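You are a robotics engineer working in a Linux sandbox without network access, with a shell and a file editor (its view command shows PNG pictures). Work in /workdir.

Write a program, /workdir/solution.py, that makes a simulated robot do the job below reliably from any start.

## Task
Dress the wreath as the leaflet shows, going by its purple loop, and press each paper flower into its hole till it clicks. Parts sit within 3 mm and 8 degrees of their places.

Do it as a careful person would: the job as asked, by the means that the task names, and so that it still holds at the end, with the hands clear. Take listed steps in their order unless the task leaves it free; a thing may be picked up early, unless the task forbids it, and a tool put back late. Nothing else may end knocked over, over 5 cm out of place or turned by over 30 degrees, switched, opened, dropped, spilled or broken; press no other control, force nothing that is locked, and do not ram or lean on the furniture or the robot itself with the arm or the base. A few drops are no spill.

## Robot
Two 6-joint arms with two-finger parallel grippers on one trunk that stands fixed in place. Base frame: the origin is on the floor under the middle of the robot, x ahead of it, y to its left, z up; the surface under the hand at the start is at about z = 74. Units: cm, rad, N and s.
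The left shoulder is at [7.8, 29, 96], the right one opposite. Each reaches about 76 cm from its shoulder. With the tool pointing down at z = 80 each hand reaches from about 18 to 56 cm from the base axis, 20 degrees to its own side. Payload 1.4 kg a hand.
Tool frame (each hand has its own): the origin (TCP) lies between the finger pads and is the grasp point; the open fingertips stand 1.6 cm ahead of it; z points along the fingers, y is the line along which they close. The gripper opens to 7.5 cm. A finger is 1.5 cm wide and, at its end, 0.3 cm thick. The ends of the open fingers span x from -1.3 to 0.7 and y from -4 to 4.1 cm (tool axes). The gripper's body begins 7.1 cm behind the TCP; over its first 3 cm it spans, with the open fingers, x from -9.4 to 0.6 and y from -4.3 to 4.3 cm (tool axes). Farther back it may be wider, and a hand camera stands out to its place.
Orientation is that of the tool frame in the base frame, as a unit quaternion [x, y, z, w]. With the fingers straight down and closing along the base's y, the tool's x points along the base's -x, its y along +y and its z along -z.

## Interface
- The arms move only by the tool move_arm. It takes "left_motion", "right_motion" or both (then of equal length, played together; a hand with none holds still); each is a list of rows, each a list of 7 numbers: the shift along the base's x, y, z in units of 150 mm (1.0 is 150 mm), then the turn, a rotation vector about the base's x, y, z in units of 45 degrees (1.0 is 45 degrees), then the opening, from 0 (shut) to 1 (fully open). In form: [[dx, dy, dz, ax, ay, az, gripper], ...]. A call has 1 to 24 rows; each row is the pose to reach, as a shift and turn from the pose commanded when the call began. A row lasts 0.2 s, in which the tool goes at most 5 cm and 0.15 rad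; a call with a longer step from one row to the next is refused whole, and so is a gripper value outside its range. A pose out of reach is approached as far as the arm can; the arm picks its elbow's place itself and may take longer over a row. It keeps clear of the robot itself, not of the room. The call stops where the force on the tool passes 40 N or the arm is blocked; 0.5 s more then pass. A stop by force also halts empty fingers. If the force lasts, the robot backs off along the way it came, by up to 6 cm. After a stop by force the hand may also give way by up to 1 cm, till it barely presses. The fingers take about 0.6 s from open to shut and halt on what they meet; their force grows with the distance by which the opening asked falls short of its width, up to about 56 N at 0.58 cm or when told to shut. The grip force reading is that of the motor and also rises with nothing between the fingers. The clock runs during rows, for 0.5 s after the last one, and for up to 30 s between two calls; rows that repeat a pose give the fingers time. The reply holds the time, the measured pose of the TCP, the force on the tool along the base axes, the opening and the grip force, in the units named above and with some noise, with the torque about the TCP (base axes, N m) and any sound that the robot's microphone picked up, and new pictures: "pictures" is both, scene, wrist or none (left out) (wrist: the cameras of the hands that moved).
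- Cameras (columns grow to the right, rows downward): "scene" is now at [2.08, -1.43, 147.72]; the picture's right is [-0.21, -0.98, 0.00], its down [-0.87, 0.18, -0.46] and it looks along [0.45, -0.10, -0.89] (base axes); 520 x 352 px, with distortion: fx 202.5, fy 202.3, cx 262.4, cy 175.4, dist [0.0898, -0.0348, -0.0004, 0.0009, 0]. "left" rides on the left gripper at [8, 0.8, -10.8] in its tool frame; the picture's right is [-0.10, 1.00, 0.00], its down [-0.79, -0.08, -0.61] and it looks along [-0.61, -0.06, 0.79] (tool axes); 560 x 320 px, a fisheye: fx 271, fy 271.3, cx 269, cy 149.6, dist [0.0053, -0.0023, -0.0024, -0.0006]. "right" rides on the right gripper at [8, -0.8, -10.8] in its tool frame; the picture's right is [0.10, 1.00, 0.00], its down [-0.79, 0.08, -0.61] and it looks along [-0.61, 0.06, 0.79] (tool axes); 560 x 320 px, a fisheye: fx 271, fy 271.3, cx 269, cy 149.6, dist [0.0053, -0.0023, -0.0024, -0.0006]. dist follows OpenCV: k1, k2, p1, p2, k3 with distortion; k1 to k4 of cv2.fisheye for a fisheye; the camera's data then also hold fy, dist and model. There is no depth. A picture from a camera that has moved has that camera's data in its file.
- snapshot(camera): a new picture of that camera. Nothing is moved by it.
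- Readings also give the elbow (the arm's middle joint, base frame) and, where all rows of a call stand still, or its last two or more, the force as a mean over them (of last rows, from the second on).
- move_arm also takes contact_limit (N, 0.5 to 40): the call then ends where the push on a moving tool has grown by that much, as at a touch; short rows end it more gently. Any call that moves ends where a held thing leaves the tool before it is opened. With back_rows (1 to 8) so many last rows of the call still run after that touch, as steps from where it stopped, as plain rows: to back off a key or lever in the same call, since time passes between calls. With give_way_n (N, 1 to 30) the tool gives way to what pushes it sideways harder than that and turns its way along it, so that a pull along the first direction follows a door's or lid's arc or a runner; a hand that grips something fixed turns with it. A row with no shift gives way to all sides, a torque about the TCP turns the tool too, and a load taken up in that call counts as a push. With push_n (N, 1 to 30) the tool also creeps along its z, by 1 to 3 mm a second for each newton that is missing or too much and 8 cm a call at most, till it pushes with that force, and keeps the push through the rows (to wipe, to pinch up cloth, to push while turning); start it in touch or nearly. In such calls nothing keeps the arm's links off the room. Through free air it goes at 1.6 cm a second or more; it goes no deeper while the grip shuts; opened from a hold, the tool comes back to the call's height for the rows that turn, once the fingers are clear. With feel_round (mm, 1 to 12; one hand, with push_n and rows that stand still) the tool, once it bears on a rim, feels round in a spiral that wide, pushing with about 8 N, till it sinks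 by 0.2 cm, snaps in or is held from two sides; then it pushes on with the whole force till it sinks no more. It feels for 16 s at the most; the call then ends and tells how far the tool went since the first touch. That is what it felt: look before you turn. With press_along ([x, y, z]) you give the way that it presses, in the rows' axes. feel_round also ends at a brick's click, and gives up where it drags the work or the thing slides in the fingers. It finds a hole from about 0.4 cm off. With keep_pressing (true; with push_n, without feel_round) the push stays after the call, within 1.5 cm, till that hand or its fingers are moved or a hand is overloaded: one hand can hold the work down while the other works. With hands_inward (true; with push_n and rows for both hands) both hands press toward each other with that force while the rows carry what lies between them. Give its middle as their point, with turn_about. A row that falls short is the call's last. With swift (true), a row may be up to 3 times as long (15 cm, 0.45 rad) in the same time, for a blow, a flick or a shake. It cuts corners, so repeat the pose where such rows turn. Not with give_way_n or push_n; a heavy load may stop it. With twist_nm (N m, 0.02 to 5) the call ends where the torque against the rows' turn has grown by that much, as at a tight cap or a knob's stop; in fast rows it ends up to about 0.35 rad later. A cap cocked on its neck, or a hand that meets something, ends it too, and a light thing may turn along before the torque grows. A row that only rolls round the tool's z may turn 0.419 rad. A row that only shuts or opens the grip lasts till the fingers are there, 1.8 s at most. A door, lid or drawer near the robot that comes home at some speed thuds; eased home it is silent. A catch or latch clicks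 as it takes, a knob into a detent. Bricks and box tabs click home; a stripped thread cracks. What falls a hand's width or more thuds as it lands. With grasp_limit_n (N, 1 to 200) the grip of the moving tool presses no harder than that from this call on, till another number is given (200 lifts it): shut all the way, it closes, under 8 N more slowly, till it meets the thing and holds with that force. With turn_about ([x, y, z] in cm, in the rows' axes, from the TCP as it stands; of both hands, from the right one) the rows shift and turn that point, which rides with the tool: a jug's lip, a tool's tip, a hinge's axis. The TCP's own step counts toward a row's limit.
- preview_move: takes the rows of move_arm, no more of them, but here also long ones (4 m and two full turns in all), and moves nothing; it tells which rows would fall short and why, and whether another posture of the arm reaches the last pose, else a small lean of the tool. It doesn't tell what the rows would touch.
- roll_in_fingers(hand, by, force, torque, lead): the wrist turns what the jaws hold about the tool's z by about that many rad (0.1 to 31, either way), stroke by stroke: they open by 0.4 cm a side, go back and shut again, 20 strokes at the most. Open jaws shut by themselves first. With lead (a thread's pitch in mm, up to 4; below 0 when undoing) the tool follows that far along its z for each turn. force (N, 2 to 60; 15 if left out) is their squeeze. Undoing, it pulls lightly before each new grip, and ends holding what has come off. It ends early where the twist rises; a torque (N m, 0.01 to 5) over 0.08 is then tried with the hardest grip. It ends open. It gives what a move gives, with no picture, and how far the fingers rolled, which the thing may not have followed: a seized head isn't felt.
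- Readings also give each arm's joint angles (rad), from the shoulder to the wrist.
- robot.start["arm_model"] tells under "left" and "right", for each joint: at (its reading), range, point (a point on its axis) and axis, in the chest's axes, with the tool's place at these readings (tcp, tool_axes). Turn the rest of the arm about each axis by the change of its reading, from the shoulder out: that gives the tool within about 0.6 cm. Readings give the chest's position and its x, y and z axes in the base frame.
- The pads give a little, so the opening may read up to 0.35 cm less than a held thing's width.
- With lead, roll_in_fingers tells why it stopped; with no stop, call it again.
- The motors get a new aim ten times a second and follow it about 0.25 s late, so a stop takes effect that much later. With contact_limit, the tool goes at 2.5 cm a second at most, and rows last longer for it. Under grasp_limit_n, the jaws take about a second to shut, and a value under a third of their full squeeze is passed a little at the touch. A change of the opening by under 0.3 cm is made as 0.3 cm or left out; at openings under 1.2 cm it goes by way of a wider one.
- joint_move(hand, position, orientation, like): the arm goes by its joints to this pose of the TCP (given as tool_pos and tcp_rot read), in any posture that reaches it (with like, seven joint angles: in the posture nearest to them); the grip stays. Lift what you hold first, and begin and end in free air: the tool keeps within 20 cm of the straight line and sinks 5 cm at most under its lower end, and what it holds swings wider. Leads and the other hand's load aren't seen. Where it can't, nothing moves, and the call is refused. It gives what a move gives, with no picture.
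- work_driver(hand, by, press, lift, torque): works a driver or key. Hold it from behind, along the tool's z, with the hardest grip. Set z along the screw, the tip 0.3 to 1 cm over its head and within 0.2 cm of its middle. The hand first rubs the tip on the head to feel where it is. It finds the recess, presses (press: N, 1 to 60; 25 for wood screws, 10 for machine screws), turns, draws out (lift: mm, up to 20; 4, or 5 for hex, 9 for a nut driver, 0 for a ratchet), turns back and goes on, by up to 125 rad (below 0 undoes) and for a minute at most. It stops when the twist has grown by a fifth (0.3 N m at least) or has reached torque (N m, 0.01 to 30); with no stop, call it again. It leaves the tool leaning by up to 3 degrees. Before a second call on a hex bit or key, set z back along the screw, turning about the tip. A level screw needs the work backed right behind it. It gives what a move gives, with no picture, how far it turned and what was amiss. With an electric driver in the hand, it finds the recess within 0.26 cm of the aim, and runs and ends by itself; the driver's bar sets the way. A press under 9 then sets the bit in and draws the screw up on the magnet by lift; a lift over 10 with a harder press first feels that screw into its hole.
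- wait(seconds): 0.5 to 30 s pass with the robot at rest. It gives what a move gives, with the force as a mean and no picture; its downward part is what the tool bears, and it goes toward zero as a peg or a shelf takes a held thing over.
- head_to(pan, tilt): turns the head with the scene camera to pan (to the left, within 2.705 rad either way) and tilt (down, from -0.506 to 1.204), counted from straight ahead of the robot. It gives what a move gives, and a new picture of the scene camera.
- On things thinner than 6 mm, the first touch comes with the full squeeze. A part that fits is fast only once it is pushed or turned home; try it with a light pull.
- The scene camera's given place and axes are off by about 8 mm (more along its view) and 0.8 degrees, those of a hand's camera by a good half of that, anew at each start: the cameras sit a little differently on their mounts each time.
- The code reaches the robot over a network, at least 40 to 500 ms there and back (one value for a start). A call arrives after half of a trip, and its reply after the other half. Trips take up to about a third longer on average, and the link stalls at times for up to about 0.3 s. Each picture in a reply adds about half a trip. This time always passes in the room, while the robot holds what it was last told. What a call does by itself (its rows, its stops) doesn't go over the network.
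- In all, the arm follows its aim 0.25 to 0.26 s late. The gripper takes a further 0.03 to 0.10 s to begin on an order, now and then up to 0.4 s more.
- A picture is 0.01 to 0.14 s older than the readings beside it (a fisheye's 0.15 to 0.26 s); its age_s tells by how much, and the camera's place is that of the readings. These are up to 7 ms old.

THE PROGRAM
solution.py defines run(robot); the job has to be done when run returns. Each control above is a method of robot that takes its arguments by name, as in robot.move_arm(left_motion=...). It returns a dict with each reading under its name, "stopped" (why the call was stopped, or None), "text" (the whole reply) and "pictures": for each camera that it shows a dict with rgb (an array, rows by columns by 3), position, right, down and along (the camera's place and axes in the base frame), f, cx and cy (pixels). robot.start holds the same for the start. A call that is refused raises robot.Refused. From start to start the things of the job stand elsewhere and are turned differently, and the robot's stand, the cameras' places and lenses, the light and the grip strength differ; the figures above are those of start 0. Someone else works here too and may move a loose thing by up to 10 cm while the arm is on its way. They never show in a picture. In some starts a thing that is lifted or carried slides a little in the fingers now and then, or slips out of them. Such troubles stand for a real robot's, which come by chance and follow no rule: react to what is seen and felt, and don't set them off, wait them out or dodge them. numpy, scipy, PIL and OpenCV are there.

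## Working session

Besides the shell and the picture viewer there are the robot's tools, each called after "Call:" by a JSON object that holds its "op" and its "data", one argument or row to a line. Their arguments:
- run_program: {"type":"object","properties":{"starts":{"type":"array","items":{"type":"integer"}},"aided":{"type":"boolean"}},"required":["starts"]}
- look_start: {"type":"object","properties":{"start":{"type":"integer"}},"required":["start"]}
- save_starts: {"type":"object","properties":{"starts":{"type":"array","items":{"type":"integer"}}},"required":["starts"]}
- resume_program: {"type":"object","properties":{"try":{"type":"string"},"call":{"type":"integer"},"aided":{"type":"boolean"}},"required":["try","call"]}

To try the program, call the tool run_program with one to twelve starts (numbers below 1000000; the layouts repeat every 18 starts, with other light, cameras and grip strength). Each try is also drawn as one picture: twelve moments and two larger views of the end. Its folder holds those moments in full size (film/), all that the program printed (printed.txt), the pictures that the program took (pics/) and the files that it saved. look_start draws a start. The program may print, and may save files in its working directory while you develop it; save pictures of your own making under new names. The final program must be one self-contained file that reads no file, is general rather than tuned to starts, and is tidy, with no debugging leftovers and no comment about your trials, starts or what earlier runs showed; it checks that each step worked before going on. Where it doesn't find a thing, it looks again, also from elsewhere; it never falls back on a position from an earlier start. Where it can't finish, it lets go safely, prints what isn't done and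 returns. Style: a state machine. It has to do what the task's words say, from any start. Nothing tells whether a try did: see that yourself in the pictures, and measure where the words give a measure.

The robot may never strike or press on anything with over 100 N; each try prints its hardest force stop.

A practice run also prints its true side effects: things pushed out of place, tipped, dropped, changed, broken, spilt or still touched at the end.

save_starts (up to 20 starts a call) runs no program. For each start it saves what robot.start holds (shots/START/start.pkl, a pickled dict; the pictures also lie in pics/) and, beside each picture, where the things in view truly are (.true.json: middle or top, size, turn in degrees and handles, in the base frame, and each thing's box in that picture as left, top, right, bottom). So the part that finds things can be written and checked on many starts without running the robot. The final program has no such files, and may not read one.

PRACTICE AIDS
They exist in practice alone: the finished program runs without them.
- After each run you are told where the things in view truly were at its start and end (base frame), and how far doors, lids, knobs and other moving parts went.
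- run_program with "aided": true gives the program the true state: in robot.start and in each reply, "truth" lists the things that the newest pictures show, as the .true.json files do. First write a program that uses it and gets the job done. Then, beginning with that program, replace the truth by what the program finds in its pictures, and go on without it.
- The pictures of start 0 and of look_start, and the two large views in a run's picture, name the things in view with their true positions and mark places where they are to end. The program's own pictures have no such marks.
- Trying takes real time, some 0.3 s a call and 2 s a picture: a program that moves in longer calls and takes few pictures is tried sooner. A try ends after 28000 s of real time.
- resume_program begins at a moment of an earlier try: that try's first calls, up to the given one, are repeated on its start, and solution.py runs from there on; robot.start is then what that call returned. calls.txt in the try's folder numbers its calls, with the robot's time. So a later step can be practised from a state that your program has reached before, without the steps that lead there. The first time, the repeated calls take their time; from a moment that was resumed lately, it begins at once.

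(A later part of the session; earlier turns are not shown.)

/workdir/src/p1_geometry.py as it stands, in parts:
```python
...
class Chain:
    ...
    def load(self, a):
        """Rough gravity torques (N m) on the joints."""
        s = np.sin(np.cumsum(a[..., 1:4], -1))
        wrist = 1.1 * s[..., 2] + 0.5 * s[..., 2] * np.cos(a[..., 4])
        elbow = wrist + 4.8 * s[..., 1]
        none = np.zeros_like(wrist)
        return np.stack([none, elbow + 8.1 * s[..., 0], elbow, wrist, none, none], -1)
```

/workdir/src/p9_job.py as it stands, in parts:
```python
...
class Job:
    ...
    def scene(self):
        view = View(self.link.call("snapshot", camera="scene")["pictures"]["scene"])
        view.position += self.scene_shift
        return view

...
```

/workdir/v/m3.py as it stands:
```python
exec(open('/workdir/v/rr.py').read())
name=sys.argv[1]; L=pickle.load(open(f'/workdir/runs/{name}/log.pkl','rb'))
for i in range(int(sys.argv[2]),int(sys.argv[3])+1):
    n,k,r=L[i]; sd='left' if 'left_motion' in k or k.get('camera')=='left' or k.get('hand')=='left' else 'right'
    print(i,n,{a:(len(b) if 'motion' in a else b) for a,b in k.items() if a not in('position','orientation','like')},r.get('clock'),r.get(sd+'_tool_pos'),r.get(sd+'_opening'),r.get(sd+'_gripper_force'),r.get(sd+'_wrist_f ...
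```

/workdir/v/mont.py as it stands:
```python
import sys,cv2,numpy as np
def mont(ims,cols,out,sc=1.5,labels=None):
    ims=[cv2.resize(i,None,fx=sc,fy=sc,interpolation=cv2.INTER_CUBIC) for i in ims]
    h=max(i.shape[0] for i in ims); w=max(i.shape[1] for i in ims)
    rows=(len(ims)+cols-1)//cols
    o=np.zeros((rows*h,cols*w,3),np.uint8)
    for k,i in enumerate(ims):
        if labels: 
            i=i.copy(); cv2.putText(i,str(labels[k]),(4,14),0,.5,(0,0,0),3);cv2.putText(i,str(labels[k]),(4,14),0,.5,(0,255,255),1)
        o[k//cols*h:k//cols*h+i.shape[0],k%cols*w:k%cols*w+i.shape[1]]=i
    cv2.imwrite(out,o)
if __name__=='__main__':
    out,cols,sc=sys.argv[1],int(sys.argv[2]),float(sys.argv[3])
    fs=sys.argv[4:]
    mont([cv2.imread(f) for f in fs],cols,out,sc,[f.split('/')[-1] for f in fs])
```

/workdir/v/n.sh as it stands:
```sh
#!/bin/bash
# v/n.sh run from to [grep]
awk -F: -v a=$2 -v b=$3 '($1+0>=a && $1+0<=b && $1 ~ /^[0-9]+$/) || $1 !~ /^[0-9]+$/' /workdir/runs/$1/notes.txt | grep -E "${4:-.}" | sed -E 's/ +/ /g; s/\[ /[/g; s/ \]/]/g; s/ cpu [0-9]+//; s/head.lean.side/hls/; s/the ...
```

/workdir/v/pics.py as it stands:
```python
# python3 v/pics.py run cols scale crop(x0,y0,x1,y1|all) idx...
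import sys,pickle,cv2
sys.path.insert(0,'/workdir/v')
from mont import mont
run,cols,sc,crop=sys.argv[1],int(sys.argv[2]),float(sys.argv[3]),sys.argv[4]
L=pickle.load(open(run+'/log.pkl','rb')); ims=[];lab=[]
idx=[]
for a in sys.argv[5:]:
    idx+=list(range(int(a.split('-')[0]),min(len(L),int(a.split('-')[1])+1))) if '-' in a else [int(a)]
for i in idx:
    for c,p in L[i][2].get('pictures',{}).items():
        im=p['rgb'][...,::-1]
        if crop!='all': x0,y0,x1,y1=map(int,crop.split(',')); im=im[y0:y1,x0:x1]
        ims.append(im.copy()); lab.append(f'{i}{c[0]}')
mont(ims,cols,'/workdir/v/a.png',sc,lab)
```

```bash
cd /workdir; W=200 v/n.sh 022_start49 785 880 | grep -vE "ghost|fit t|seated"; python3 - <<'E'
import json,glob
for s in range(18):
    f=glob.glob(f'/workdir/shots/{s}/pics/*scene.true.json')
    T=json.load(open(f[0])); T=T if isinstance(T,list) else T.get('things',T)
    print(s,[(t['name'][:4],t['centre'],t['tilt'],t['yaw']) for t in T if 'head' in t['name'] and t['centre'][0]<21.5])
E
```

```text
786: SWEEP clock 1564.3 right red [63. -56.8 76.8] ? tries 0.25 hole 14
791: SURVEY clock 1575.6 right red [63. -56.8 76.8] ? tries 0.25 hole 14
792: INSPECT clock 1575.6 left red [17.2 -8. 76.8] ? tries 0 hole 14
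799: locate True 2 red [17.6 -9. 76.] t63 az72 tries 0.25 centre [17.2 -10. 75.5] truth rose [17.9, -9.5, 75.2] t63
799: PLAN clock 1592.0 left red [17.6 -9. 76.] t63 az72 tries 0.25 hole 14
799: grasp left cost 17.11 hls [-21, -34, -31] [4.74 0.09 1.03] slant -38 skew 32 gap 0.23 1
799: grasp right cost 18.95 hls [-21, -38, -27] [4.56 0.01 0.88] slant -41 skew 36 gap 0.27 1
799: SURVEY clock 1592.0 left hole 14
802: PLAN clock 1602.7 left red [17.6 -9. 76.] t63 az72 tries 1.25 hole 14
802: grasp left cost 16.99 hls [-25, -34, -33] [4.63 0.06 1.03] slant -41 skew 30 gap 0.2 1
802: grasp right cost 19.21 hls [-17, -38, -26] [4.88 0.15 0.87] slant -37 skew 37 gap 0.3 1
802: INSPECT clock 1602.7 left red [17.6 -9. 76.] t63 az72 tries 1.25 hole 14
809: locate True 2 red [17.4 -8.9 76.1] t63 az85 tries 1.5 centre [17.3 -10. 75.5] truth rose [17.9, -9.5, 75.2] t63
809: PLAN clock 1624.1 left red [17.4 -8.9 76.1] t63 az85 tries 1.5 hole 14
809: grasp left cost 16.2 hls [-21, -34, -33] [4.57 0.09 1.] slant -51 skew 28 gap 0.24 1
809: grasp right cost 18.56 hls [-25, -40, -26] [4.7 -0.27 1.] slant -62 skew 34 gap 0.32 1
809: TAKE clock 1624.1 left red [17.4 -8.9 76.1] t63 az85 tries 1.5 hole 14
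812: locate True 3 red [17.4 -9. 76.] t63 az85 tries 1.5 centre [17.3 -10.1 75.5] truth rose [17.9, -9.5, 75.2] t63
812: grasp left cost 16.51 hls [-18, -34, -33] [4.59 0.12 1.03] slant -48 skew 29 gap 0.2 1
814: !! move_arm ["left : row 5 (row 5: the arm would meet the robot's body; short by 0.9 cm and 0.0 rad)"]
815: SURVEY clock 1640.8 left red [17.4 -9. 76.] ? tries 2.5 hole 14
819: INSPECT clock 1649.9 left red [17.4 -9. 76.] ? tries 2.5 hole 14
826: locate True 2 red [17.6 -9. 76.] t63 az82 tries 2.75 centre [17.4 -10.1 75.5] truth rose [17.9, -9.5, 75.2] t63
826: PLAN clock 1663.8 left red [17.6 -9. 76.] t63 az82 tries 2.75 hole 14
826: grasp left cost 18.27 hls [-20, -38, -26] [4.7 -0.08 0.84] slant -50 skew 36 gap 0.22 1
826: grasp right cost 18.1 hls [-28, -38, -26] [4.53 -0.11 0.98] slant -59 skew 34 gap 0.35 1
826: TAKE clock 1663.8 left red [17.6 -9. 76.] t63 az82 tries 2.75 hole 14
829: locate True 3 red [17.4 -9. 76.] t63 az80 tries 2.75 centre [17.2 -10.1 75.5] truth rose [17.9, -9.5, 75.2] t63
829: grasp left cost 17.93 hls [-28, -34, -34] [4.7 0.03 1.15] slant -52 skew 26 gap 0.18 1
831: !! move_arm ["left : row 5 (row 5: the arm would meet the robot's body; short by 0.6 cm and 0.0 rad)"]
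832: SURVEY clock 1681.0 left red [17.4 -9. 76.] ? tries 3.75 hole 14
836: INSPECT clock 1690.2 left red [17.4 -9. 76.] ? tries 3.75 hole 14
843: locate True 2 red [17.5 -8.9 76.1] t63 az82 tries 4.0 centre [17.3 -10. 75.5] truth rose [17.9, -9.5, 75.2] t63
843: PLAN clock 1707.9 left red [17.5 -8.9 76.1] t63 az82 tries 4.0 hole 14
843: grasp left cost 19.77 hls [-2, -38, -21] [6.24 0.56 1.01] slant -31 skew 42 gap 0.23 41
843: grasp right cost 18.56 hls [-23, -39, -25] [4.62 0.03 0.98] slant -55 skew 36 gap 0.43 1
843: TAKE clock 1707.9 left red [17.5 -8.9 76.1] t63 az82 tries 4.0 hole 14
846: locate True 3 red [17.3 -9. 76.] t63 az80 tries 4.0 centre [17.1 -10.1 75.4] truth rose [17.9, -9.5, 75.2] t63
846: grasp left cost 20.43 hls [-2, -38, -21] [6.25 0.44 1.2] slant -29 skew 42 gap 0.21 41
849: locate True 4 red [17.4 -9. 75.9] t63 az80 tries 4.0 centre [17.2 -10.1 75.4] truth rose [17.9, -9.5, 75.2] t63
849: lastlook True kin [-0.44 0.73 2.59] seen [-0.06 -0.04 0.01] waist [-0.65 1.13 3.8] clear 1.0 elbow 1.12
850: SURVEY clock 1731.0 left red [17.4 -9. 75.9] ? tries 5.0 hole 14
853: INSPECT clock 1737.0 left red [17.4 -9. 75.9] ? tries 5.0 hole 14
860: locate True 2 red [17.4 -9. 76.] t63 az81 tries 5.25 centre [17.2 -10.1 75.5] truth rose [17.9, -9.5, 75.2] t63
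860: PLAN clock 1753.2 left red [17.4 -9. 76.] t63 az81 tries 5.25 hole 14
860: grasp left cost 20.85 hls [15, -37, -17] [6.19 0.44 1.09] slant -8 skew 40 gap 0.45 41
860: grasp right cost 19.01 hls [-19, -39, -28] [4.69 -0.02 0.99] slant -50 skew 35 gap 0.28 1
860: TAKE clock 1753.2 left red [17.4 -9. 76.] t63 az81 tries 5.25 hole 14
863: locate True 3 red [17.4 -9. 75.9] t63 az81 tries 5.25 centre [17.2 -10.1 75.3] truth rose [17.9, -9.5, 75.2] t63
863: grasp left cost 21.35 hls [19, -37, -16] [5.88 0.38 1.15] slant -5 skew 39 gap 0.36 41
866: locate True 4 red [17.3 -9. 75.9] t63 az81 tries 5.25 centre [17.1 -10.1 75.3] truth rose [17.9, -9.5, 75.2] t63
866: lastlook True kin [-0.4 0.35 2.06] seen [0.05 0.08 0.06] waist [-0.5 0.81 3.27] clear 1.0 elbow 1.52
867: !! move_arm ["left : row 4 (row 4: the arm would meet the robot's body; short by 1.0 cm and 0.017 rad)"]
869: SURVEY clock 1778.3 left red [17.3 -9. 75.9] ? tries 6.25 hole 14
872: INSPECT clock 1784.2 left blue [46. 35.5 76.8] ? tries 0 hole 13
878: locate True 2 blue [44.8 34.5 78.3] t0 az180 tries 0.25 centre [44.8 34.5 77.3] truth hydra [44.8, 34.7, 77.4] t0
878: PLAN clock 1798.0 left blue [44.8 34.5 78.3] t0 az180 tries 0.25 hole 13
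878: grasp left cost 0.52 hls [67, 32, 1] [7.5 0.1 0.46] slant 32 skew 1 gap 0.84 0
878: grasp right cost 15.12 hls [42, 60, 26] [6.05 -0.5 1.29] slant 60 skew 26 gap 0.14 18
878: TAKE clock 1798.0 left blue [44.8 34.5 78.3] t0 az180 tries 0.25 hole 13
0 [('chry', [20.1, 8.4, 76.2], 0, -178.0), ('rose', [19.3, -43.3, 75.2], 63, -95.0)]
1 [('chry', [20.9, -23.0, 76.2], 0, 24.0)]
2 []
3 []
4 []
5 []
6 []
7 []
8 []
9 []
10 []
11 []
12 []
13 [('chry', [20.1, -18.1, 76.2], 0, 67.0), ('rose', [17.9, -9.5, 75.2], 63, -91.0)]
14 [('chry', [20.4, -21.6, 76.2], 0, 100.0), ('rose', [20.4, -35.7, 76.3], 180, 159.0)]
15 []
16 []
17 []
```

```bash
cd /workdir; W=220 v/n.sh 022_start45 148 185 | grep -vE "ghost|fit t|seated"; python3 v/m3.py 022_start45 158 166 | cut -c1-250; python3 v/pics.py runs/022_start45 3 1.2 all 158-172; grep -h "TAKE" runs/022_*/notes.txt | grep " t0 " | awk '{gsub(/[\[\]]/," "); print $6, $9}' | sort | awk '{k=($2>77.0 && $1=="yellow") || $2>78.05; n[$1" "k]++} END{for(i in n) print i,n[i]}' | sort
```

```text
153: locate True 2 yellow [49.2 20.8 77.3] t0 az0 tries 0.25 centre [49.2 20.8 76.8] truth chrys [49.1, 20.0, 77.0] t0
153: PLAN clock 296.7 left yellow [49.2 20.8 77.3] t0 az0 tries 0.25 hole 11
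153: grasp left cost 2.13 hls [-1, 32, -8] [7.5 -0.09 0.61] slant 32 skew -8 gap 0.48 18
153: grasp right cost 6.06 hls [47, 44, 0] [6.81 0.02 1.13] slant 44 skew 0 gap 0.27 18
153: TAKE clock 296.7 left yellow [49.2 20.8 77.3] t0 az0 tries 0.25 hole 11
156: locate True 3 yellow [49.1 20.5 77.3] t0 az0 tries 0.25 centre [49.1 20.5 76.8] truth chrys [49.1, 20.0, 77.0] t0
156: grasp left cost 2.26 hls [-2, 32, -9] [7.5 -0.08 0.59] slant 32 skew -9 gap 0.49 18
159: locate True 4 yellow [49.1 20.4 77.3] t0 az0 tries 0.25 centre [49.1 20.4 76.8] truth chrys [49.1, 20.0, 77.0] t0
159: lastlook True kin [-0.01 -0.16 -0.06] seen [-0.01 -0.06 0.05] waist [-0.17 -0.3 0.58] clear 1.0 elbow 1.71
161: CARRY clock 323.1 left yellow [49.1 20.4 77.3] t0 az0 tries 0.25 hole 11
162: peg [-0.3 1. 0. -0.5] 0.05 None None t17
162: hold waist [-0.17 -0. 0.58] slant 32 skew -9 tip [1.24 0.44 2.85] -> waist [0.2 0. 0.85] slant 31 skew -6 tip [1.57 0.28 3.16] o 3.65 tilt 2 [46.7 21.3 82.5] truth chrys [46.3, 20.9, 82.8] t17
162: insertion 11 1.13 heading 328 neighbours False False
162: APPROACH clock 323.1 left yellow [49.1 20.4 77.3] t0 az0 tries 0.25 hole 11
165: peg [0.2 7. -0.5 2.] 0.3 None None t16
165: hold waist [0.2 0. 0.85] slant 31 skew -6 tip [1.57 0.28 3.16] -> waist [0.26 -0. 0.95] slant 31 skew -4 tip [1.63 0.17 3.27] o 3.65 tilt 3 [48.8 -2.5 83.6] truth chrys [48.6, -2.8, 84.1] t16
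166: stray 0.000 ring off [0.01 -0.09 0.03]
166: THREAD clock 329.9 left yellow [49.1 20.4 77.3] t0 az0 tries 0.25 hole 11
168: peg [-1.8 7. 0. 2.] 0.2 None None t15
168: eyelet [0. 0. 0.] 0.0
169: CARRY clock 336.1 left yellow [49.1 20.4 77.3] t0 az0 tries 0.25 hole 11
170: peg [1. 6.5 1. 1.5] 0.31 None None t15
170: hold waist [0.21 -0. 0.95] slant 31 skew -2 tip [1.59 0.1 3.27] -> waist [0.23 -0. 1.02] slant 31 skew -2 tip [1.61 0.11 3.33] o 3.65 tilt 2 [49. -2.3 85.6] truth chrys [48.7, -2.6, 86.2] t15
170: insertion 11 0.79 heading 4 neighbours False False
170: APPROACH clock 336.1 left yellow [49.1 20.4 77.3] t0 az0 tries 0.25 hole 11
173: peg [-1.7 6.5 0. 1.5] 0.37 None None t14
173: hold waist [0.23 -0. 1.02] slant 31 skew -2 tip [1.61 0.11 3.33] -> waist [0.18 -0. 1.04] slant 31 skew -2 tip [1.55 0.11 3.36] o 3.65 tilt 0 [48.9 -2.1 83.8] truth chrys [48.5, -2.5, 84.2] t14
174: stray 0.000 ring off [0.01 -0.09 0.03]
174: THREAD clock 340.1 left yellow [49.1 20.4 77.3] t0 az0 tries 0.25 hole 11
176: peg [-1.7 7. 0. 2.] 0.62 waist [0.13 0.04 1.02] slant 19 skew 2 tip [1. -0.06 3.57] tilt 13 t14
176: eyelet [0. 0. 0.] 0.0
177: CARRY clock 346.1 left yellow [49.1 20.4 77.3] t0 az0 tries 0.25 hole 11
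178: peg [1.1 -0.3 1. -1.5] 0.28 None None t15
178: hold waist [0.13 0.04 1.02] slant 19 skew 2 tip [1. -0.06 3.57] -> waist [0.03 -0. 1.06] slant 19 skew 4 tip [0.92 -0.17 3.6] o 3.65 tilt 14 [49.5 -2.6 86.2] truth chrys [48.9, -3.0, 86.5] t15
178: insertion 11 3.89 heading 304 neighbours False False
178: APPROACH clock 346.1 left yellow [49.1 20.4 77.3] t0 az0 tries 0.25 hole 11
181: peg [3. -0.9 1. -3.] 0.38 None None] t4
181: hold waist [0.03 -0. 1.06] slant 19 skew 4 tip [0.92 -0.17 3.6] -> waist [-0.02 -0. 1.04] slant 20 skew 3 tip [0.88 -0.15 3.58] o 3.65 tilt 0 [48.3 -2.6 83.7] truth chrys [47.9, -2.4, 84.1] t4
182: stray 0.000 ring off [0.01 -0.09 0.03]
182: THREAD clock 351.2 left yellow [49.1 20.4 77.3] t0 az0 tries 0.25 hole 11
184: peg [3. -0.9 1.5 -3.] 0.34 waist [0.09 -0. 1.1] slant 17 skew -1 tip [0.88 0.04 3.68] tilt 4] t4
184: eyelet [0. 0. 0.] 0.0
185: CARRY clock 357.8 left yellow [49.1 20.4 77.3] t0 az0 tries 0.25 hole 11
158 move_arm {'left_motion': 13} 313.8 [48.7, 20.47, 77.02] 7.51 0.1 [-6.5, 1.6, 3.1] []
159 snapshot {'camera': 'left'} None None None None None ['taken']
160 move_arm {'left_motion': 7, 'grasp_limit_n': 20} 320.8 [49.25, 20.46, 77.28] 3.67 16.1 [-5.3, 1.6, 4.2] []
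161 move_arm {'left_motion': 8} 323.1 [46.54, 21.34, 83.19] 3.65 16.2 [-1.9, -1.5, -7.1] []
162 snapshot {'camera': 'left'} None None None None None ['taken']
163 move_arm {'left_motion': 12} 329.0 [49.05, -2.17, 84.79] 3.65 15.6 [-6.0, 4.0, 0.0] []
164 joint_move {'hand': 'left'} 329.9 [49.11, -2.07, 84.78] 3.65 16.4 [-1.4, 0.6, -0.3] []
165 snapshot {'camera': 'left'} None None None None None ['taken']
166 snapshot {'camera': 'scene'} None None None None None ['taken']
blue 0 14
blue 1 3
pink 0 28
pink 1 2
red 1 2
white 1 3
yellow 0 42
yellow 1 5
```

View /workdir/v/a.png

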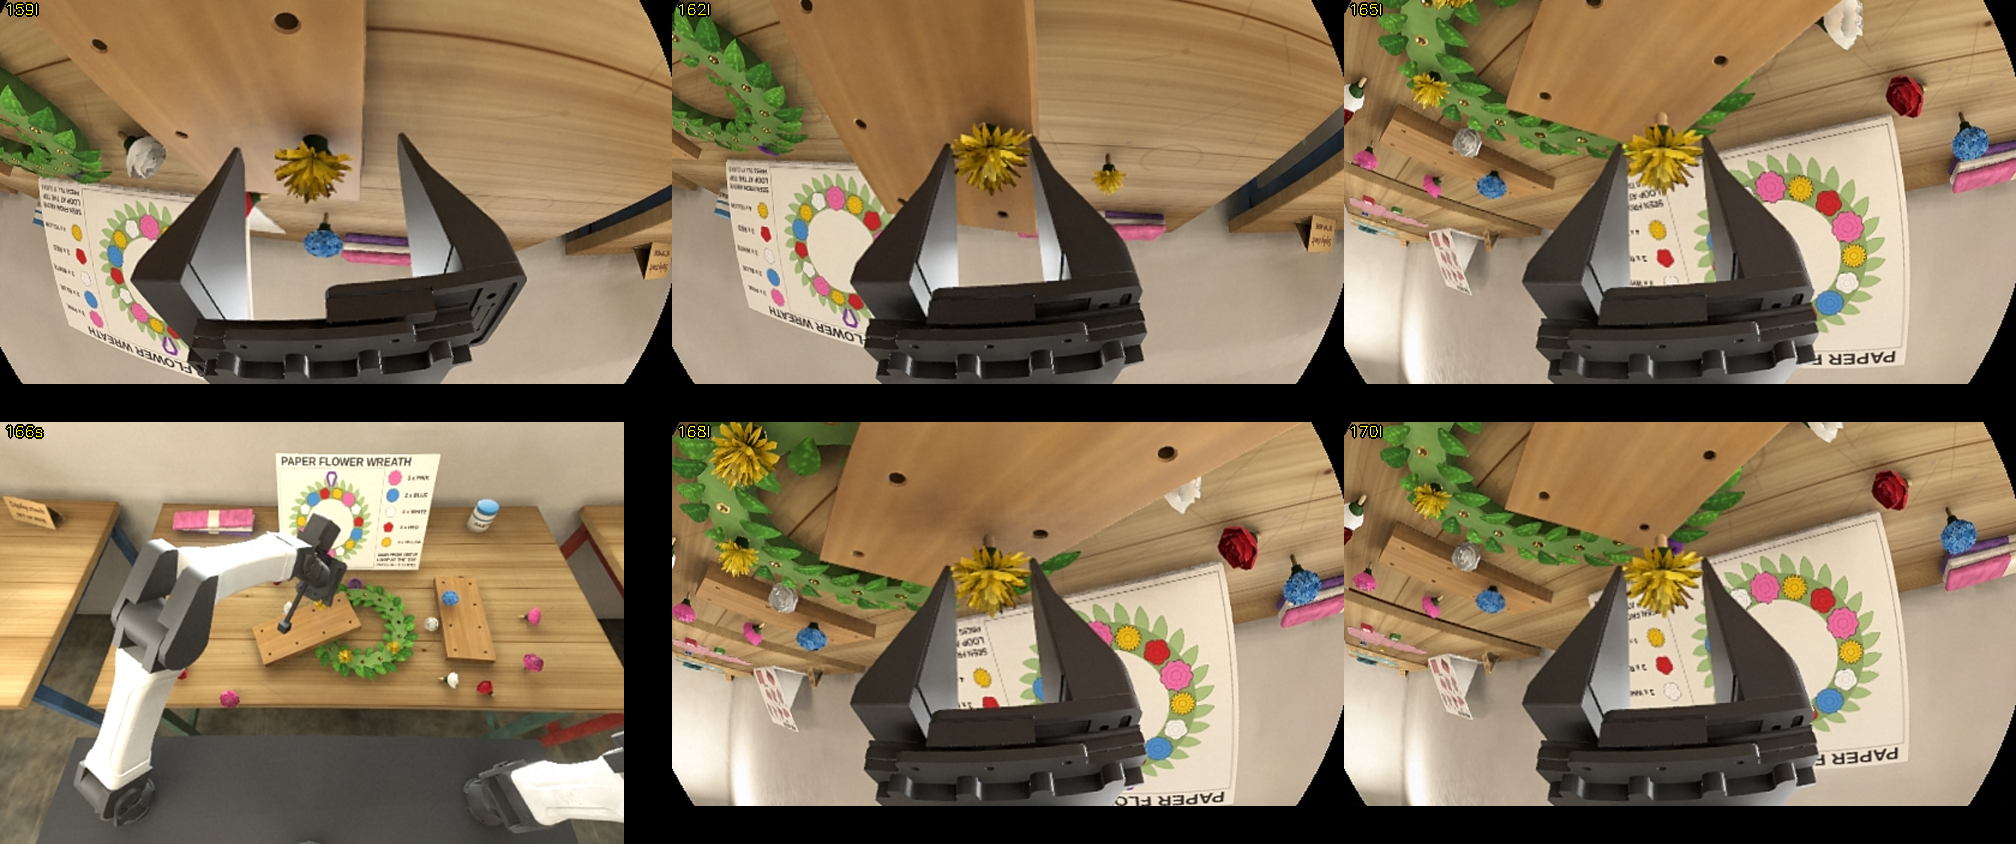

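```bash
cd /workdir; cat dev/e14.py | head -60; W=200 v/n.sh 022_start39 180 260 | grep -vE "ghost|seated|grasp"
```

```text
def run(robot):
    R = Logged(robot); watch(R); job = Job(R); out = []
    try:
        job.prepare(); job.survey(); w = job.world
        T = [t for t in R.truth if 'head' in t['name'] and t['tilt'] < 3 and t['centre'][2] < 76.7 and t['centre'][0] > 25]
        n = int(abs(robot.start['left_tool_pos'][0]) * 100)
        for t in T:
            c = np.array(t['centre']); f = min(w.flowers, key=lambda f: norm(f.waist - c))
            if norm(f.waist - c) > 3: continue
            job.arm = arm = job.arms[int(c[1] < 0)]; job.park(job.arms[int(c[1] >= 0)]); job.flower = f
            if job.inspect() != job.plan: continue
            job.outlook = {a: 1 + ((SLANTS - .56) / .1) ** 2 for a in job.arms}
            g = job.grasp = plan_grasp(w, arm, f, job.outlook)
            if g.cost > 8: continue
            arm.grip = min(1.0, g.opening / arm.FULL_OPENING); job.travel(arm, arm.solve(withdrawn(g.p, g.R), g.R))
            job.glimpses.append(Glimpse(arm.look(), f.colour, f.waist))
            if not job.locate(): continue
            g = plan_grasp(w, arm, f, job.outlook, near=g); n += 1
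            g = g._replace(p=g.p + g.R[:, 1] * (0.3 if (n // 5) % 2 else -0.3))
            if job.descend(g):
                p, M = arm.pose(); t0 = near(R, f.waist); W = f.kind.width; v = n % 5
                if v == 0: arm.set_grip(0, rest=6, grasp_limit_n=20)
                if v == 1: arm.set_grip(W - .15, rest=0, grasp_limit_n=200)
                if v == 2: arm.set_grip(W + 1.3, rest=0, grasp_limit_n=200); arm.set_grip(W - .15, rest=0)
                if v == 3:
                    for o in (1.3, .9, .5, .1): arm.set_grip(W + o, rest=0, grasp_limit_n=200)
                if v == 4: arm.set_grip(0, rest=0, grasp_limit_n=4)
                F = arm.reading('gripper_force'); o1 = arm.opening
                arm.set_grip(0, rest=2, grasp_limit_n=20); arm.look(); t1 = near(R, f.waist)
                row = (v, f.colour, ((f.waist - p) @ M).round(2).tolist(), t0['tilt'], t1['tilt'], ((np.array(t1['centre']) - t0['centre']) @ M).round(2).tolist(), o1, F, arm.opening)
                R.note('CLOSE', *row); out.append(row)
                arm.set_grip(W + 1.5)
            job.rise(arm, 8); w.flowers.remove(f)
    except Exception: print(traceback.format_exc())
    R.save(); pickle.dump(out, open('close.pkl', 'wb'))
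180: pressed 21.0 lever [-5.6 0.1 0.3] o 4.48 true z -1.4] t2
183: SURVEY clock 402.9 right blue [39.8 -29.4 76.] t56 az-82 tries 0.25 hole 4
186: INSPECT clock 408.8 left yellow [44.2 47.5 76.8] ? tries 0 hole 11
192: fit t 175 [44.56 48.66 75.72] slip [-0.05 -0.01 -0.05] like 0.85
192: locate True 2 yellow [44.5 48.7 75.7] t180 az-179 tries 0.25 centre [44.5 48.7 76.2] truth chrys [45.1, 48.6, 76.2] t180
192: PLAN clock 423.2 left yellow [44.5 48.7 75.7] t180 az-179 tries 0.25 hole 11
192: TAKE clock 423.2 left yellow [44.5 48.7 75.7] t180 az-179 tries 0.25 hole 11
195: locate False 3 yellow [44.5 48.7 75.7] t180 az-179 tries 0.25 centre [44.5 48.7 76.2] truth chrys [45.1, 48.6, 76.2] t180
195: SURVEY clock 433.3 left yellow [44.5 48.7 75.7] ? tries 0.75 hole 11
198: INSPECT clock 439.6 left yellow [44.2 47.5 76.8] ? tries 0.75 hole 11
204: fit t 177 [44.7 48.65 75.65] slip [-0.01 -0.02 -0.02] like 0.85
204: locate True 2 yellow [44.7 48.6 75.7] t180 az-88 tries 1.0 centre [44.7 48.6 76.2] truth chrys [45.1, 48.6, 76.2] t180
204: PLAN clock 454.3 left yellow [44.7 48.6 75.7] t180 az-88 tries 1.0 hole 11
204: TAKE clock 454.3 left yellow [44.7 48.6 75.7] t180 az-88 tries 1.0 hole 11
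207: locate False 3 yellow [44.7 48.6 75.7] t180 az-88 tries 1.0 centre [44.7 48.6 76.2] truth chrys [45.1, 48.6, 76.2] t180
207: SURVEY clock 465.6 left yellow [44.7 48.6 75.7] ? tries 1.5 hole 11
210: INSPECT clock 472.2 left yellow [44.2 47.5 76.8] ? tries 1.5 hole 11
216: fit t 176 [44.58 48.6 75.79] slip [-0.04 -0. -0.04] like 0.86
216: locate True 2 yellow [44.6 48.6 75.7] t180 az-146 tries 1.75 centre [44.6 48.6 76.2] truth chrys [45.1, 48.6, 76.2] t180
216: PLAN clock 486.3 left yellow [44.6 48.6 75.7] t180 az-146 tries 1.75 hole 11
216: TAKE clock 486.3 left yellow [44.6 48.6 75.7] t180 az-146 tries 1.75 hole 11
219: locate False 3 yellow [44.6 48.6 75.7] t180 az-146 tries 1.75 centre [44.6 48.6 76.2] truth chrys [45.1, 48.6, 76.2] t180
219: SURVEY clock 496.2 left yellow [44.6 48.6 75.7] ? tries 2.25 hole 11
222: INSPECT clock 502.7 left yellow [44.2 47.5 76.8] ? tries 2.25 hole 11
228: fit t 179 [44.64 48.63 75.72] slip [-0.03 0.02 -0.03] like 0.85
228: locate True 2 yellow [44.6 48.6 75.7] t180 az12 tries 2.5 centre [44.6 48.6 76.2] truth chrys [45.1, 48.6, 76.2] t180
228: PLAN clock 515.2 left yellow [44.6 48.6 75.7] t180 az12 tries 2.5 hole 11
228: TAKE clock 515.2 left yellow [44.6 48.6 75.7] t180 az12 tries 2.5 hole 11
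231: locate False 3 yellow [44.6 48.6 75.7] t180 az12 tries 2.5 centre [44.6 48.6 76.2] truth chrys [45.1, 48.6, 76.2] t180
231: SURVEY clock 524.6 left yellow [44.6 48.6 75.7] ? tries 3.0 hole 11
234: INSPECT clock 531.0 left yellow [50.8 23.2 76.8] ? tries 0 hole 11
240: fit t 173 [51.52 23.56 75.45] slip [0.02 -0.08 -0.02] like 0.87
240: locate True 2 yellow [51.4 23.4 75.5] t180 az-168 tries 0.25 centre [51.4 23.4 76.] truth chrys [51.7, 23.6, 76.2] t180
240: PLAN clock 547.3 left yellow [51.4 23.4 75.5] t180 az-168 tries 0.25 hole 11
240: TAKE clock 547.3 left yellow [51.4 23.4 75.5] t180 az-168 tries 0.25 hole 11
243: fit t 173 [51.49 23.6 75.51] slip [-0.01 0.01 0.01] like 0.88
243: locate True 3 yellow [51.4 23.5 75.6] t180 az-149 tries 0.25 centre [51.4 23.5 76.1] truth chrys [51.7, 23.6, 76.2] t180
246: fit t 174 [51.51 23.61 75.57] slip [0.01 0. 0.06] like 0.55
246: locate False 4 yellow [51.4 23.5 75.6] t180 az-149 tries 0.25 centre [51.4 23.5 76.1] truth chrys [51.7, 23.6, 76.2] t180
246: lastlook False kin [-0.1 0.18 0.15] seen [0. 0. 0.] waist [-0.25 0.17 0.82] clear 1.0 elbow 1.3
247: SURVEY clock 569.5 left yellow [51.4 23.5 75.6] ? tries 1.25 hole 11
250: INSPECT clock 574.8 left yellow [50.8 23.2 76.8] ? tries 1.25 hole 11
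256: fit t 176 [51.4 23.6 75.6] slip [-0.03 0.01 -0.03] like 0.87
256: locate True 2 yellow [51.3 23.6 75.6] t180 az180 tries 1.5 centre [51.3 23.6 76.1] truth chrys [51.7, 23.6, 76.2] t180
256: PLAN clock 590.1 left yellow [51.3 23.6 75.6] t180 az180 tries 1.5 hole 11
256: TAKE clock 590.1 left yellow [51.3 23.6 75.6] t180 az180 tries 1.5 hole 11
259: fit t 174 [51.46 23.58 75.46] slip [0. -0.01 -0.01] like 0.89
259: locate True 3 yellow [51.4 23.5 75.5] t180 az-149 tries 1.5 centre [51.4 23.5 76.] truth chrys [51.7, 23.6, 76.2] t180
```

```bash
cd /workdir; W=200 v/n.sh 022_start36 170 370 | grep -vE "ghost|seated|grasp|fit t|hold waist|stray|CARRY|APPROACH|land"
```

```text
173: SURVEY clock 308.8 right blue [35.7 -40.5 78.5] t56 az70 tries 1.25 hole 4
176: PLAN clock 314.4 right blue [35.7 -40.5 78.5] t56 az70 tries 1.25 hole 4
176: INSPECT clock 314.4 right blue [35.7 -40.5 78.5] t56 az70 tries 1.25 hole 4
182: locate True 2 blue [35.6 -40.1 78.4] t56 az78 tries 1.5 centre [35.4 -40.9 77.8] truth hydra [35.7, -40.9, 77.8] t56
182: PLAN clock 330.4 right blue [35.6 -40.1 78.4] t56 az78 tries 1.5 hole 4
182: TAKE clock 330.4 right blue [35.6 -40.1 78.4] t56 az78 tries 1.5 hole 4
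185: locate True 3 blue [35.6 -40.2 78.3] t56 az76 tries 1.5 centre [35.4 -41. 77.8] truth hydra [35.7, -40.9, 77.8] t56
188: locate True 4 blue [35.6 -40.3 78.3] t56 az76 tries 1.5 centre [35.3 -41.1 77.8] truth hydra [35.7, -40.9, 77.8] t56
188: lastlook True kin [0.09 -0.14 -0.17] seen [0.05 0.01 0.04] waist [-0.01 -0.17 0.41] clear 1.0 elbow 1.83
191: insertion 4 4.25 heading 304 neighbours True False
194: peg [-0.5 -0.7 0.5 -2.] 0.31 None None] t3
195: THREAD clock 364.0 right blue [35.6 -40.3 78.3] t56 az76 tries 1.5 hole 4
197: peg [1.3 -1. 0.5 -2.] 0.56 waist [0.09 -0.02 0.46] slant 37 skew 2 tip [2.24 -0.14 3.34] tilt 1] t2
197: eyelet [-0.04 0.48 0.] 0.9
204: contact out spot [-0.01 0.06] believed [0.06 0.04 -0.01] level -0.22 true z -0.1] t2
206: contact out spot [-0.03 0.05] believed [0.04 0.03 -0.04] level -0.22 true z -0.1] t2
208: contact out spot [0.04 0.05] believed [0.25 -0.09 -0.09] level -0.22 true z -0.1] t1
211: peg [0.2 0. 0. -0.5] 0.67 waist [0.11 -0.03 0.47] slant 36 skew 2 tip [2.23 -0.12 3.38] tilt 1] t1
211: eyelet [0.12 -0.36 0.] 0.89
214: contact out spot [0.77 0.19] believed [0.06 0.23 0.29] level -0.27 true z 0.2] t2
217: peg [0.2 0. 0. 0.] 0.67 waist [0.11 -0.03 0.47] slant 36 skew 1 tip [2.23 -0.11 3.38] tilt 0] t2
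217: eyelet [-0.08 0.2 0.] 0.91
220: contact out spot [-0.17 -0.15] believed [0.09 -0.2 -0.26] level 0.08 true z 0.0] t5
222: contact out spot [-0.19 -0.12] believed [0.12 -0.05 -0.3] level 0.08 true z -0.1] t5
224: contact out spot [-0.19 -0.12] believed [0.27 -0.08 -0.37] level 0.08 true z -0.1] t4
227: peg [0. -0.5 0. 0.] 0.69 waist [0.1 -0.03 0.47] slant 37 skew 1 tip [2.28 -0.12 3.34] tilt 1] t3
227: eyelet [0. 0.08 0.] 0.91
237: contact out spot [0.03 -0.16] believed [0.02 -0.17 -0.05] level -0.12 true z 0.0] t4
239: contact out spot [0.04 -0.16] believed [0.04 -0.15 -0.08] level -0.12 true z 0.0] t4
241: contact out spot [0.03 -0.16] believed [0.23 -0.15 -0.07] level -0.12 true z 0.0] t4
244: peg [-0. 0.2 0. 0.] 0.67 waist [0.11 -0.03 0.47] slant 37 skew 1 tip [2.25 -0.11 3.36] tilt 1] t2
244: eyelet [0.2 -0.12 0.] 0.87
251: contact out spot [0.2 0.12] believed [0.03 -0.02 -0.01] level -0.12 true z 0.1] t3
253: contact out spot [0.23 0.14] believed [0.1 -0.03 -0.04] level -0.12 true z 0.1] t3
255: contact out spot [0.3 0.12] believed [0.21 -0.02 -0.06] level -0.12 true z 0.1] t3
258: peg [0. -0.2 0. 0.] 0.68 waist [0.1 -0.03 0.47] slant 37 skew 1 tip [2.28 -0.12 3.34] tilt 0] t2
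258: eyelet [0.04 0. 0.] 0.88
262: contact out spot [0.08 0.04] believed [0.05 -0.04 -0.1] level -0.0 true z 0.1] t4
264: contact out spot [0.08 0.01] believed [0.05 -0.02 -0.14] level -0.0 true z 0.0] t4
266: contact out spot [0.09 -0.02] believed [0.23 -0.16 -0.21] level -0.0 true z 0.0] t4
269: peg [-0. 0.2 0. 0.] 0.67 waist [0.11 -0.03 0.47] slant 37 skew 1 tip [2.25 -0.11 3.36] tilt 1] t2
269: eyelet [-0.04 -0.08 0.] 0.89
271: contact out spot [-0.2 -0.14] believed [0.04 -0.13 -0.23] level 0.02 true z -0.1] t4
273: contact out spot [-0.2 -0.12] believed [0.06 -0.12 -0.27] level 0.02 true z -0.1] t4
275: contact out spot [-0.17 -0.14] believed [0.15 -0.27 -0.38] level 0.02 true z -0.1] t4
278: peg [0. -1. 0.5 -2.] 0.26 None None] t2
278: insertion 4 4.97 heading 52 neighbours True False
281: peg [4.8 -0.9 1.5 -2.] 0.34 None None] t2
282: THREAD clock 485.7 right blue [35.6 -40.3 78.3] t56 az76 tries 1.5 hole 4
284: peg [2.3 -1. 1.5 -2.] 0.56 waist [0.08 -0.01 0.45] slant 37 skew 3 tip [2.25 -0.2 3.32] tilt 2] t3
284: eyelet [0.24 0.32 0.] 0.84
293: contact out spot [1.19 -0.53] believed [0.3 -0.37 0.5] level -0.13 true z 0.6] t3
296: peg [-0. -0. 0.5 -0.5] 0.72 waist [0.11 0.01 0.46] slant 36 skew 3 tip [2.24 -0.19 3.36] tilt 1] t2
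296: eyelet [-0.04 0.12 0.] 0.86
304: contact out spot [-0.57 0.07] believed [-0.15 0.11 -0.39] level 0.21 true z 0.0] t5
306: contact out spot [-0.51 0.09] believed [-0.03 0.12 -0.49] level 0.21 true z 0.0] t7
308: contact out spot [-0.44 0.15] believed [0.24 0.14 -0.63] level 0.21 true z 0.0 t11
311: peg [1. -2.8 0. 0.5] 0.56 waist [0.06 -0.01 0.44] slant 42 skew 3 tip [2.49 -0.18 3.1] tilt 6 t10
311: eyelet [0.2 0.12 0.] 0.85
313: peg [0.3 -0.5 0. 1.] 0.6 waist [0.03 -0.02 0.42] slant 45 skew 2 tip [2.56 -0.17 2.97] tilt 3] t5
313: eyelet [-0.08 -0.16 0.] 0.84
316: contact out spot [1.78 -0.57] believed [0.41 -0.5 0.7] level -0.11 true z 0.9] t5
319: peg [-0.2 -0.3 0. 0.5] 0.6 waist [0.01 -0.01 0.41] slant 46 skew 3 tip [2.6 -0.19 2.91] tilt 2] t3
319: eyelet [0.04 -0.04 0.] 0.81
327: contact out spot [-0.81 -0.02] believed [-0.14 0.21 -0.41] level 0.22 true z 0.0] t6
329: contact out spot [-0.76 -0.02] believed [-0.01 0.14 -0.5] level 0.22 true z 0.0] t7
331: contact out spot [-0.62 -0.02] believed [1.05 -0.64 -0.6] level 0.22 true z 0.0] t8
334: peg [0.8 -1.2 0.5 1.] 0.5 waist [-0.02 -0. 0.39] slant 50 skew 3 tip [2.74 -0.17 2.7] tilt 5] t7
334: eyelet [1. 0.32 0.] 0.77
347: contact out spot [-0.42 0.09] believed [-0. 0.35 -0.14] level -0.08 true z 0.0] t5
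349: contact out spot [-0.33 0.1] believed [0.32 0.17 -0.16] level -0.08 true z 0.0] t5
351: contact out spot [-0.24 0.12] believed [1.27 -0.34 -0.25] level -0.08 true z 0.0] t7
354: peg [1.1 -1.3 2. 3.] 0.47 waist [-0.09 0.07 0.35] slant 58 skew 3 tip [2.97 -0.15 2.24] tilt 8] t9
354: eyelet [1. 0.76 0.] 0.71
356: insertion 4 18.69 heading 308 neighbours True False
356: LAY_DOWN clock 596.8 right blue [35.6 -40.3 78.3] t56 az76 tries 1.5 hole 4
356: lay 1.26 [38.37 -14.26 76.31] tilt 54 az 64
361: SURVEY clock 611.9 right blue [38.4 -14.3 76.2] t56 az64 tries 2.25 hole 4
364: PLAN clock 617.5 right blue [38.4 -14.3 76.2] t56 az64 tries 2.25 hole 4
364: INSPECT clock 617.5 left blue [38.4 -14.3 76.2] t56 az64 tries 2.25 hole 4
```

```bash
cd /workdir; python3 v/pics.py runs/022_start36 5 2.5 190,50,350,200 197 204 206 214 220 237 251 262 271 293 304 316 327 347 351; cp v/a.png v/b.png; python3 v/pics.py runs/022_start39 3 1.2 all 195 207 243 246 189 192
```

```text
(no output)
```

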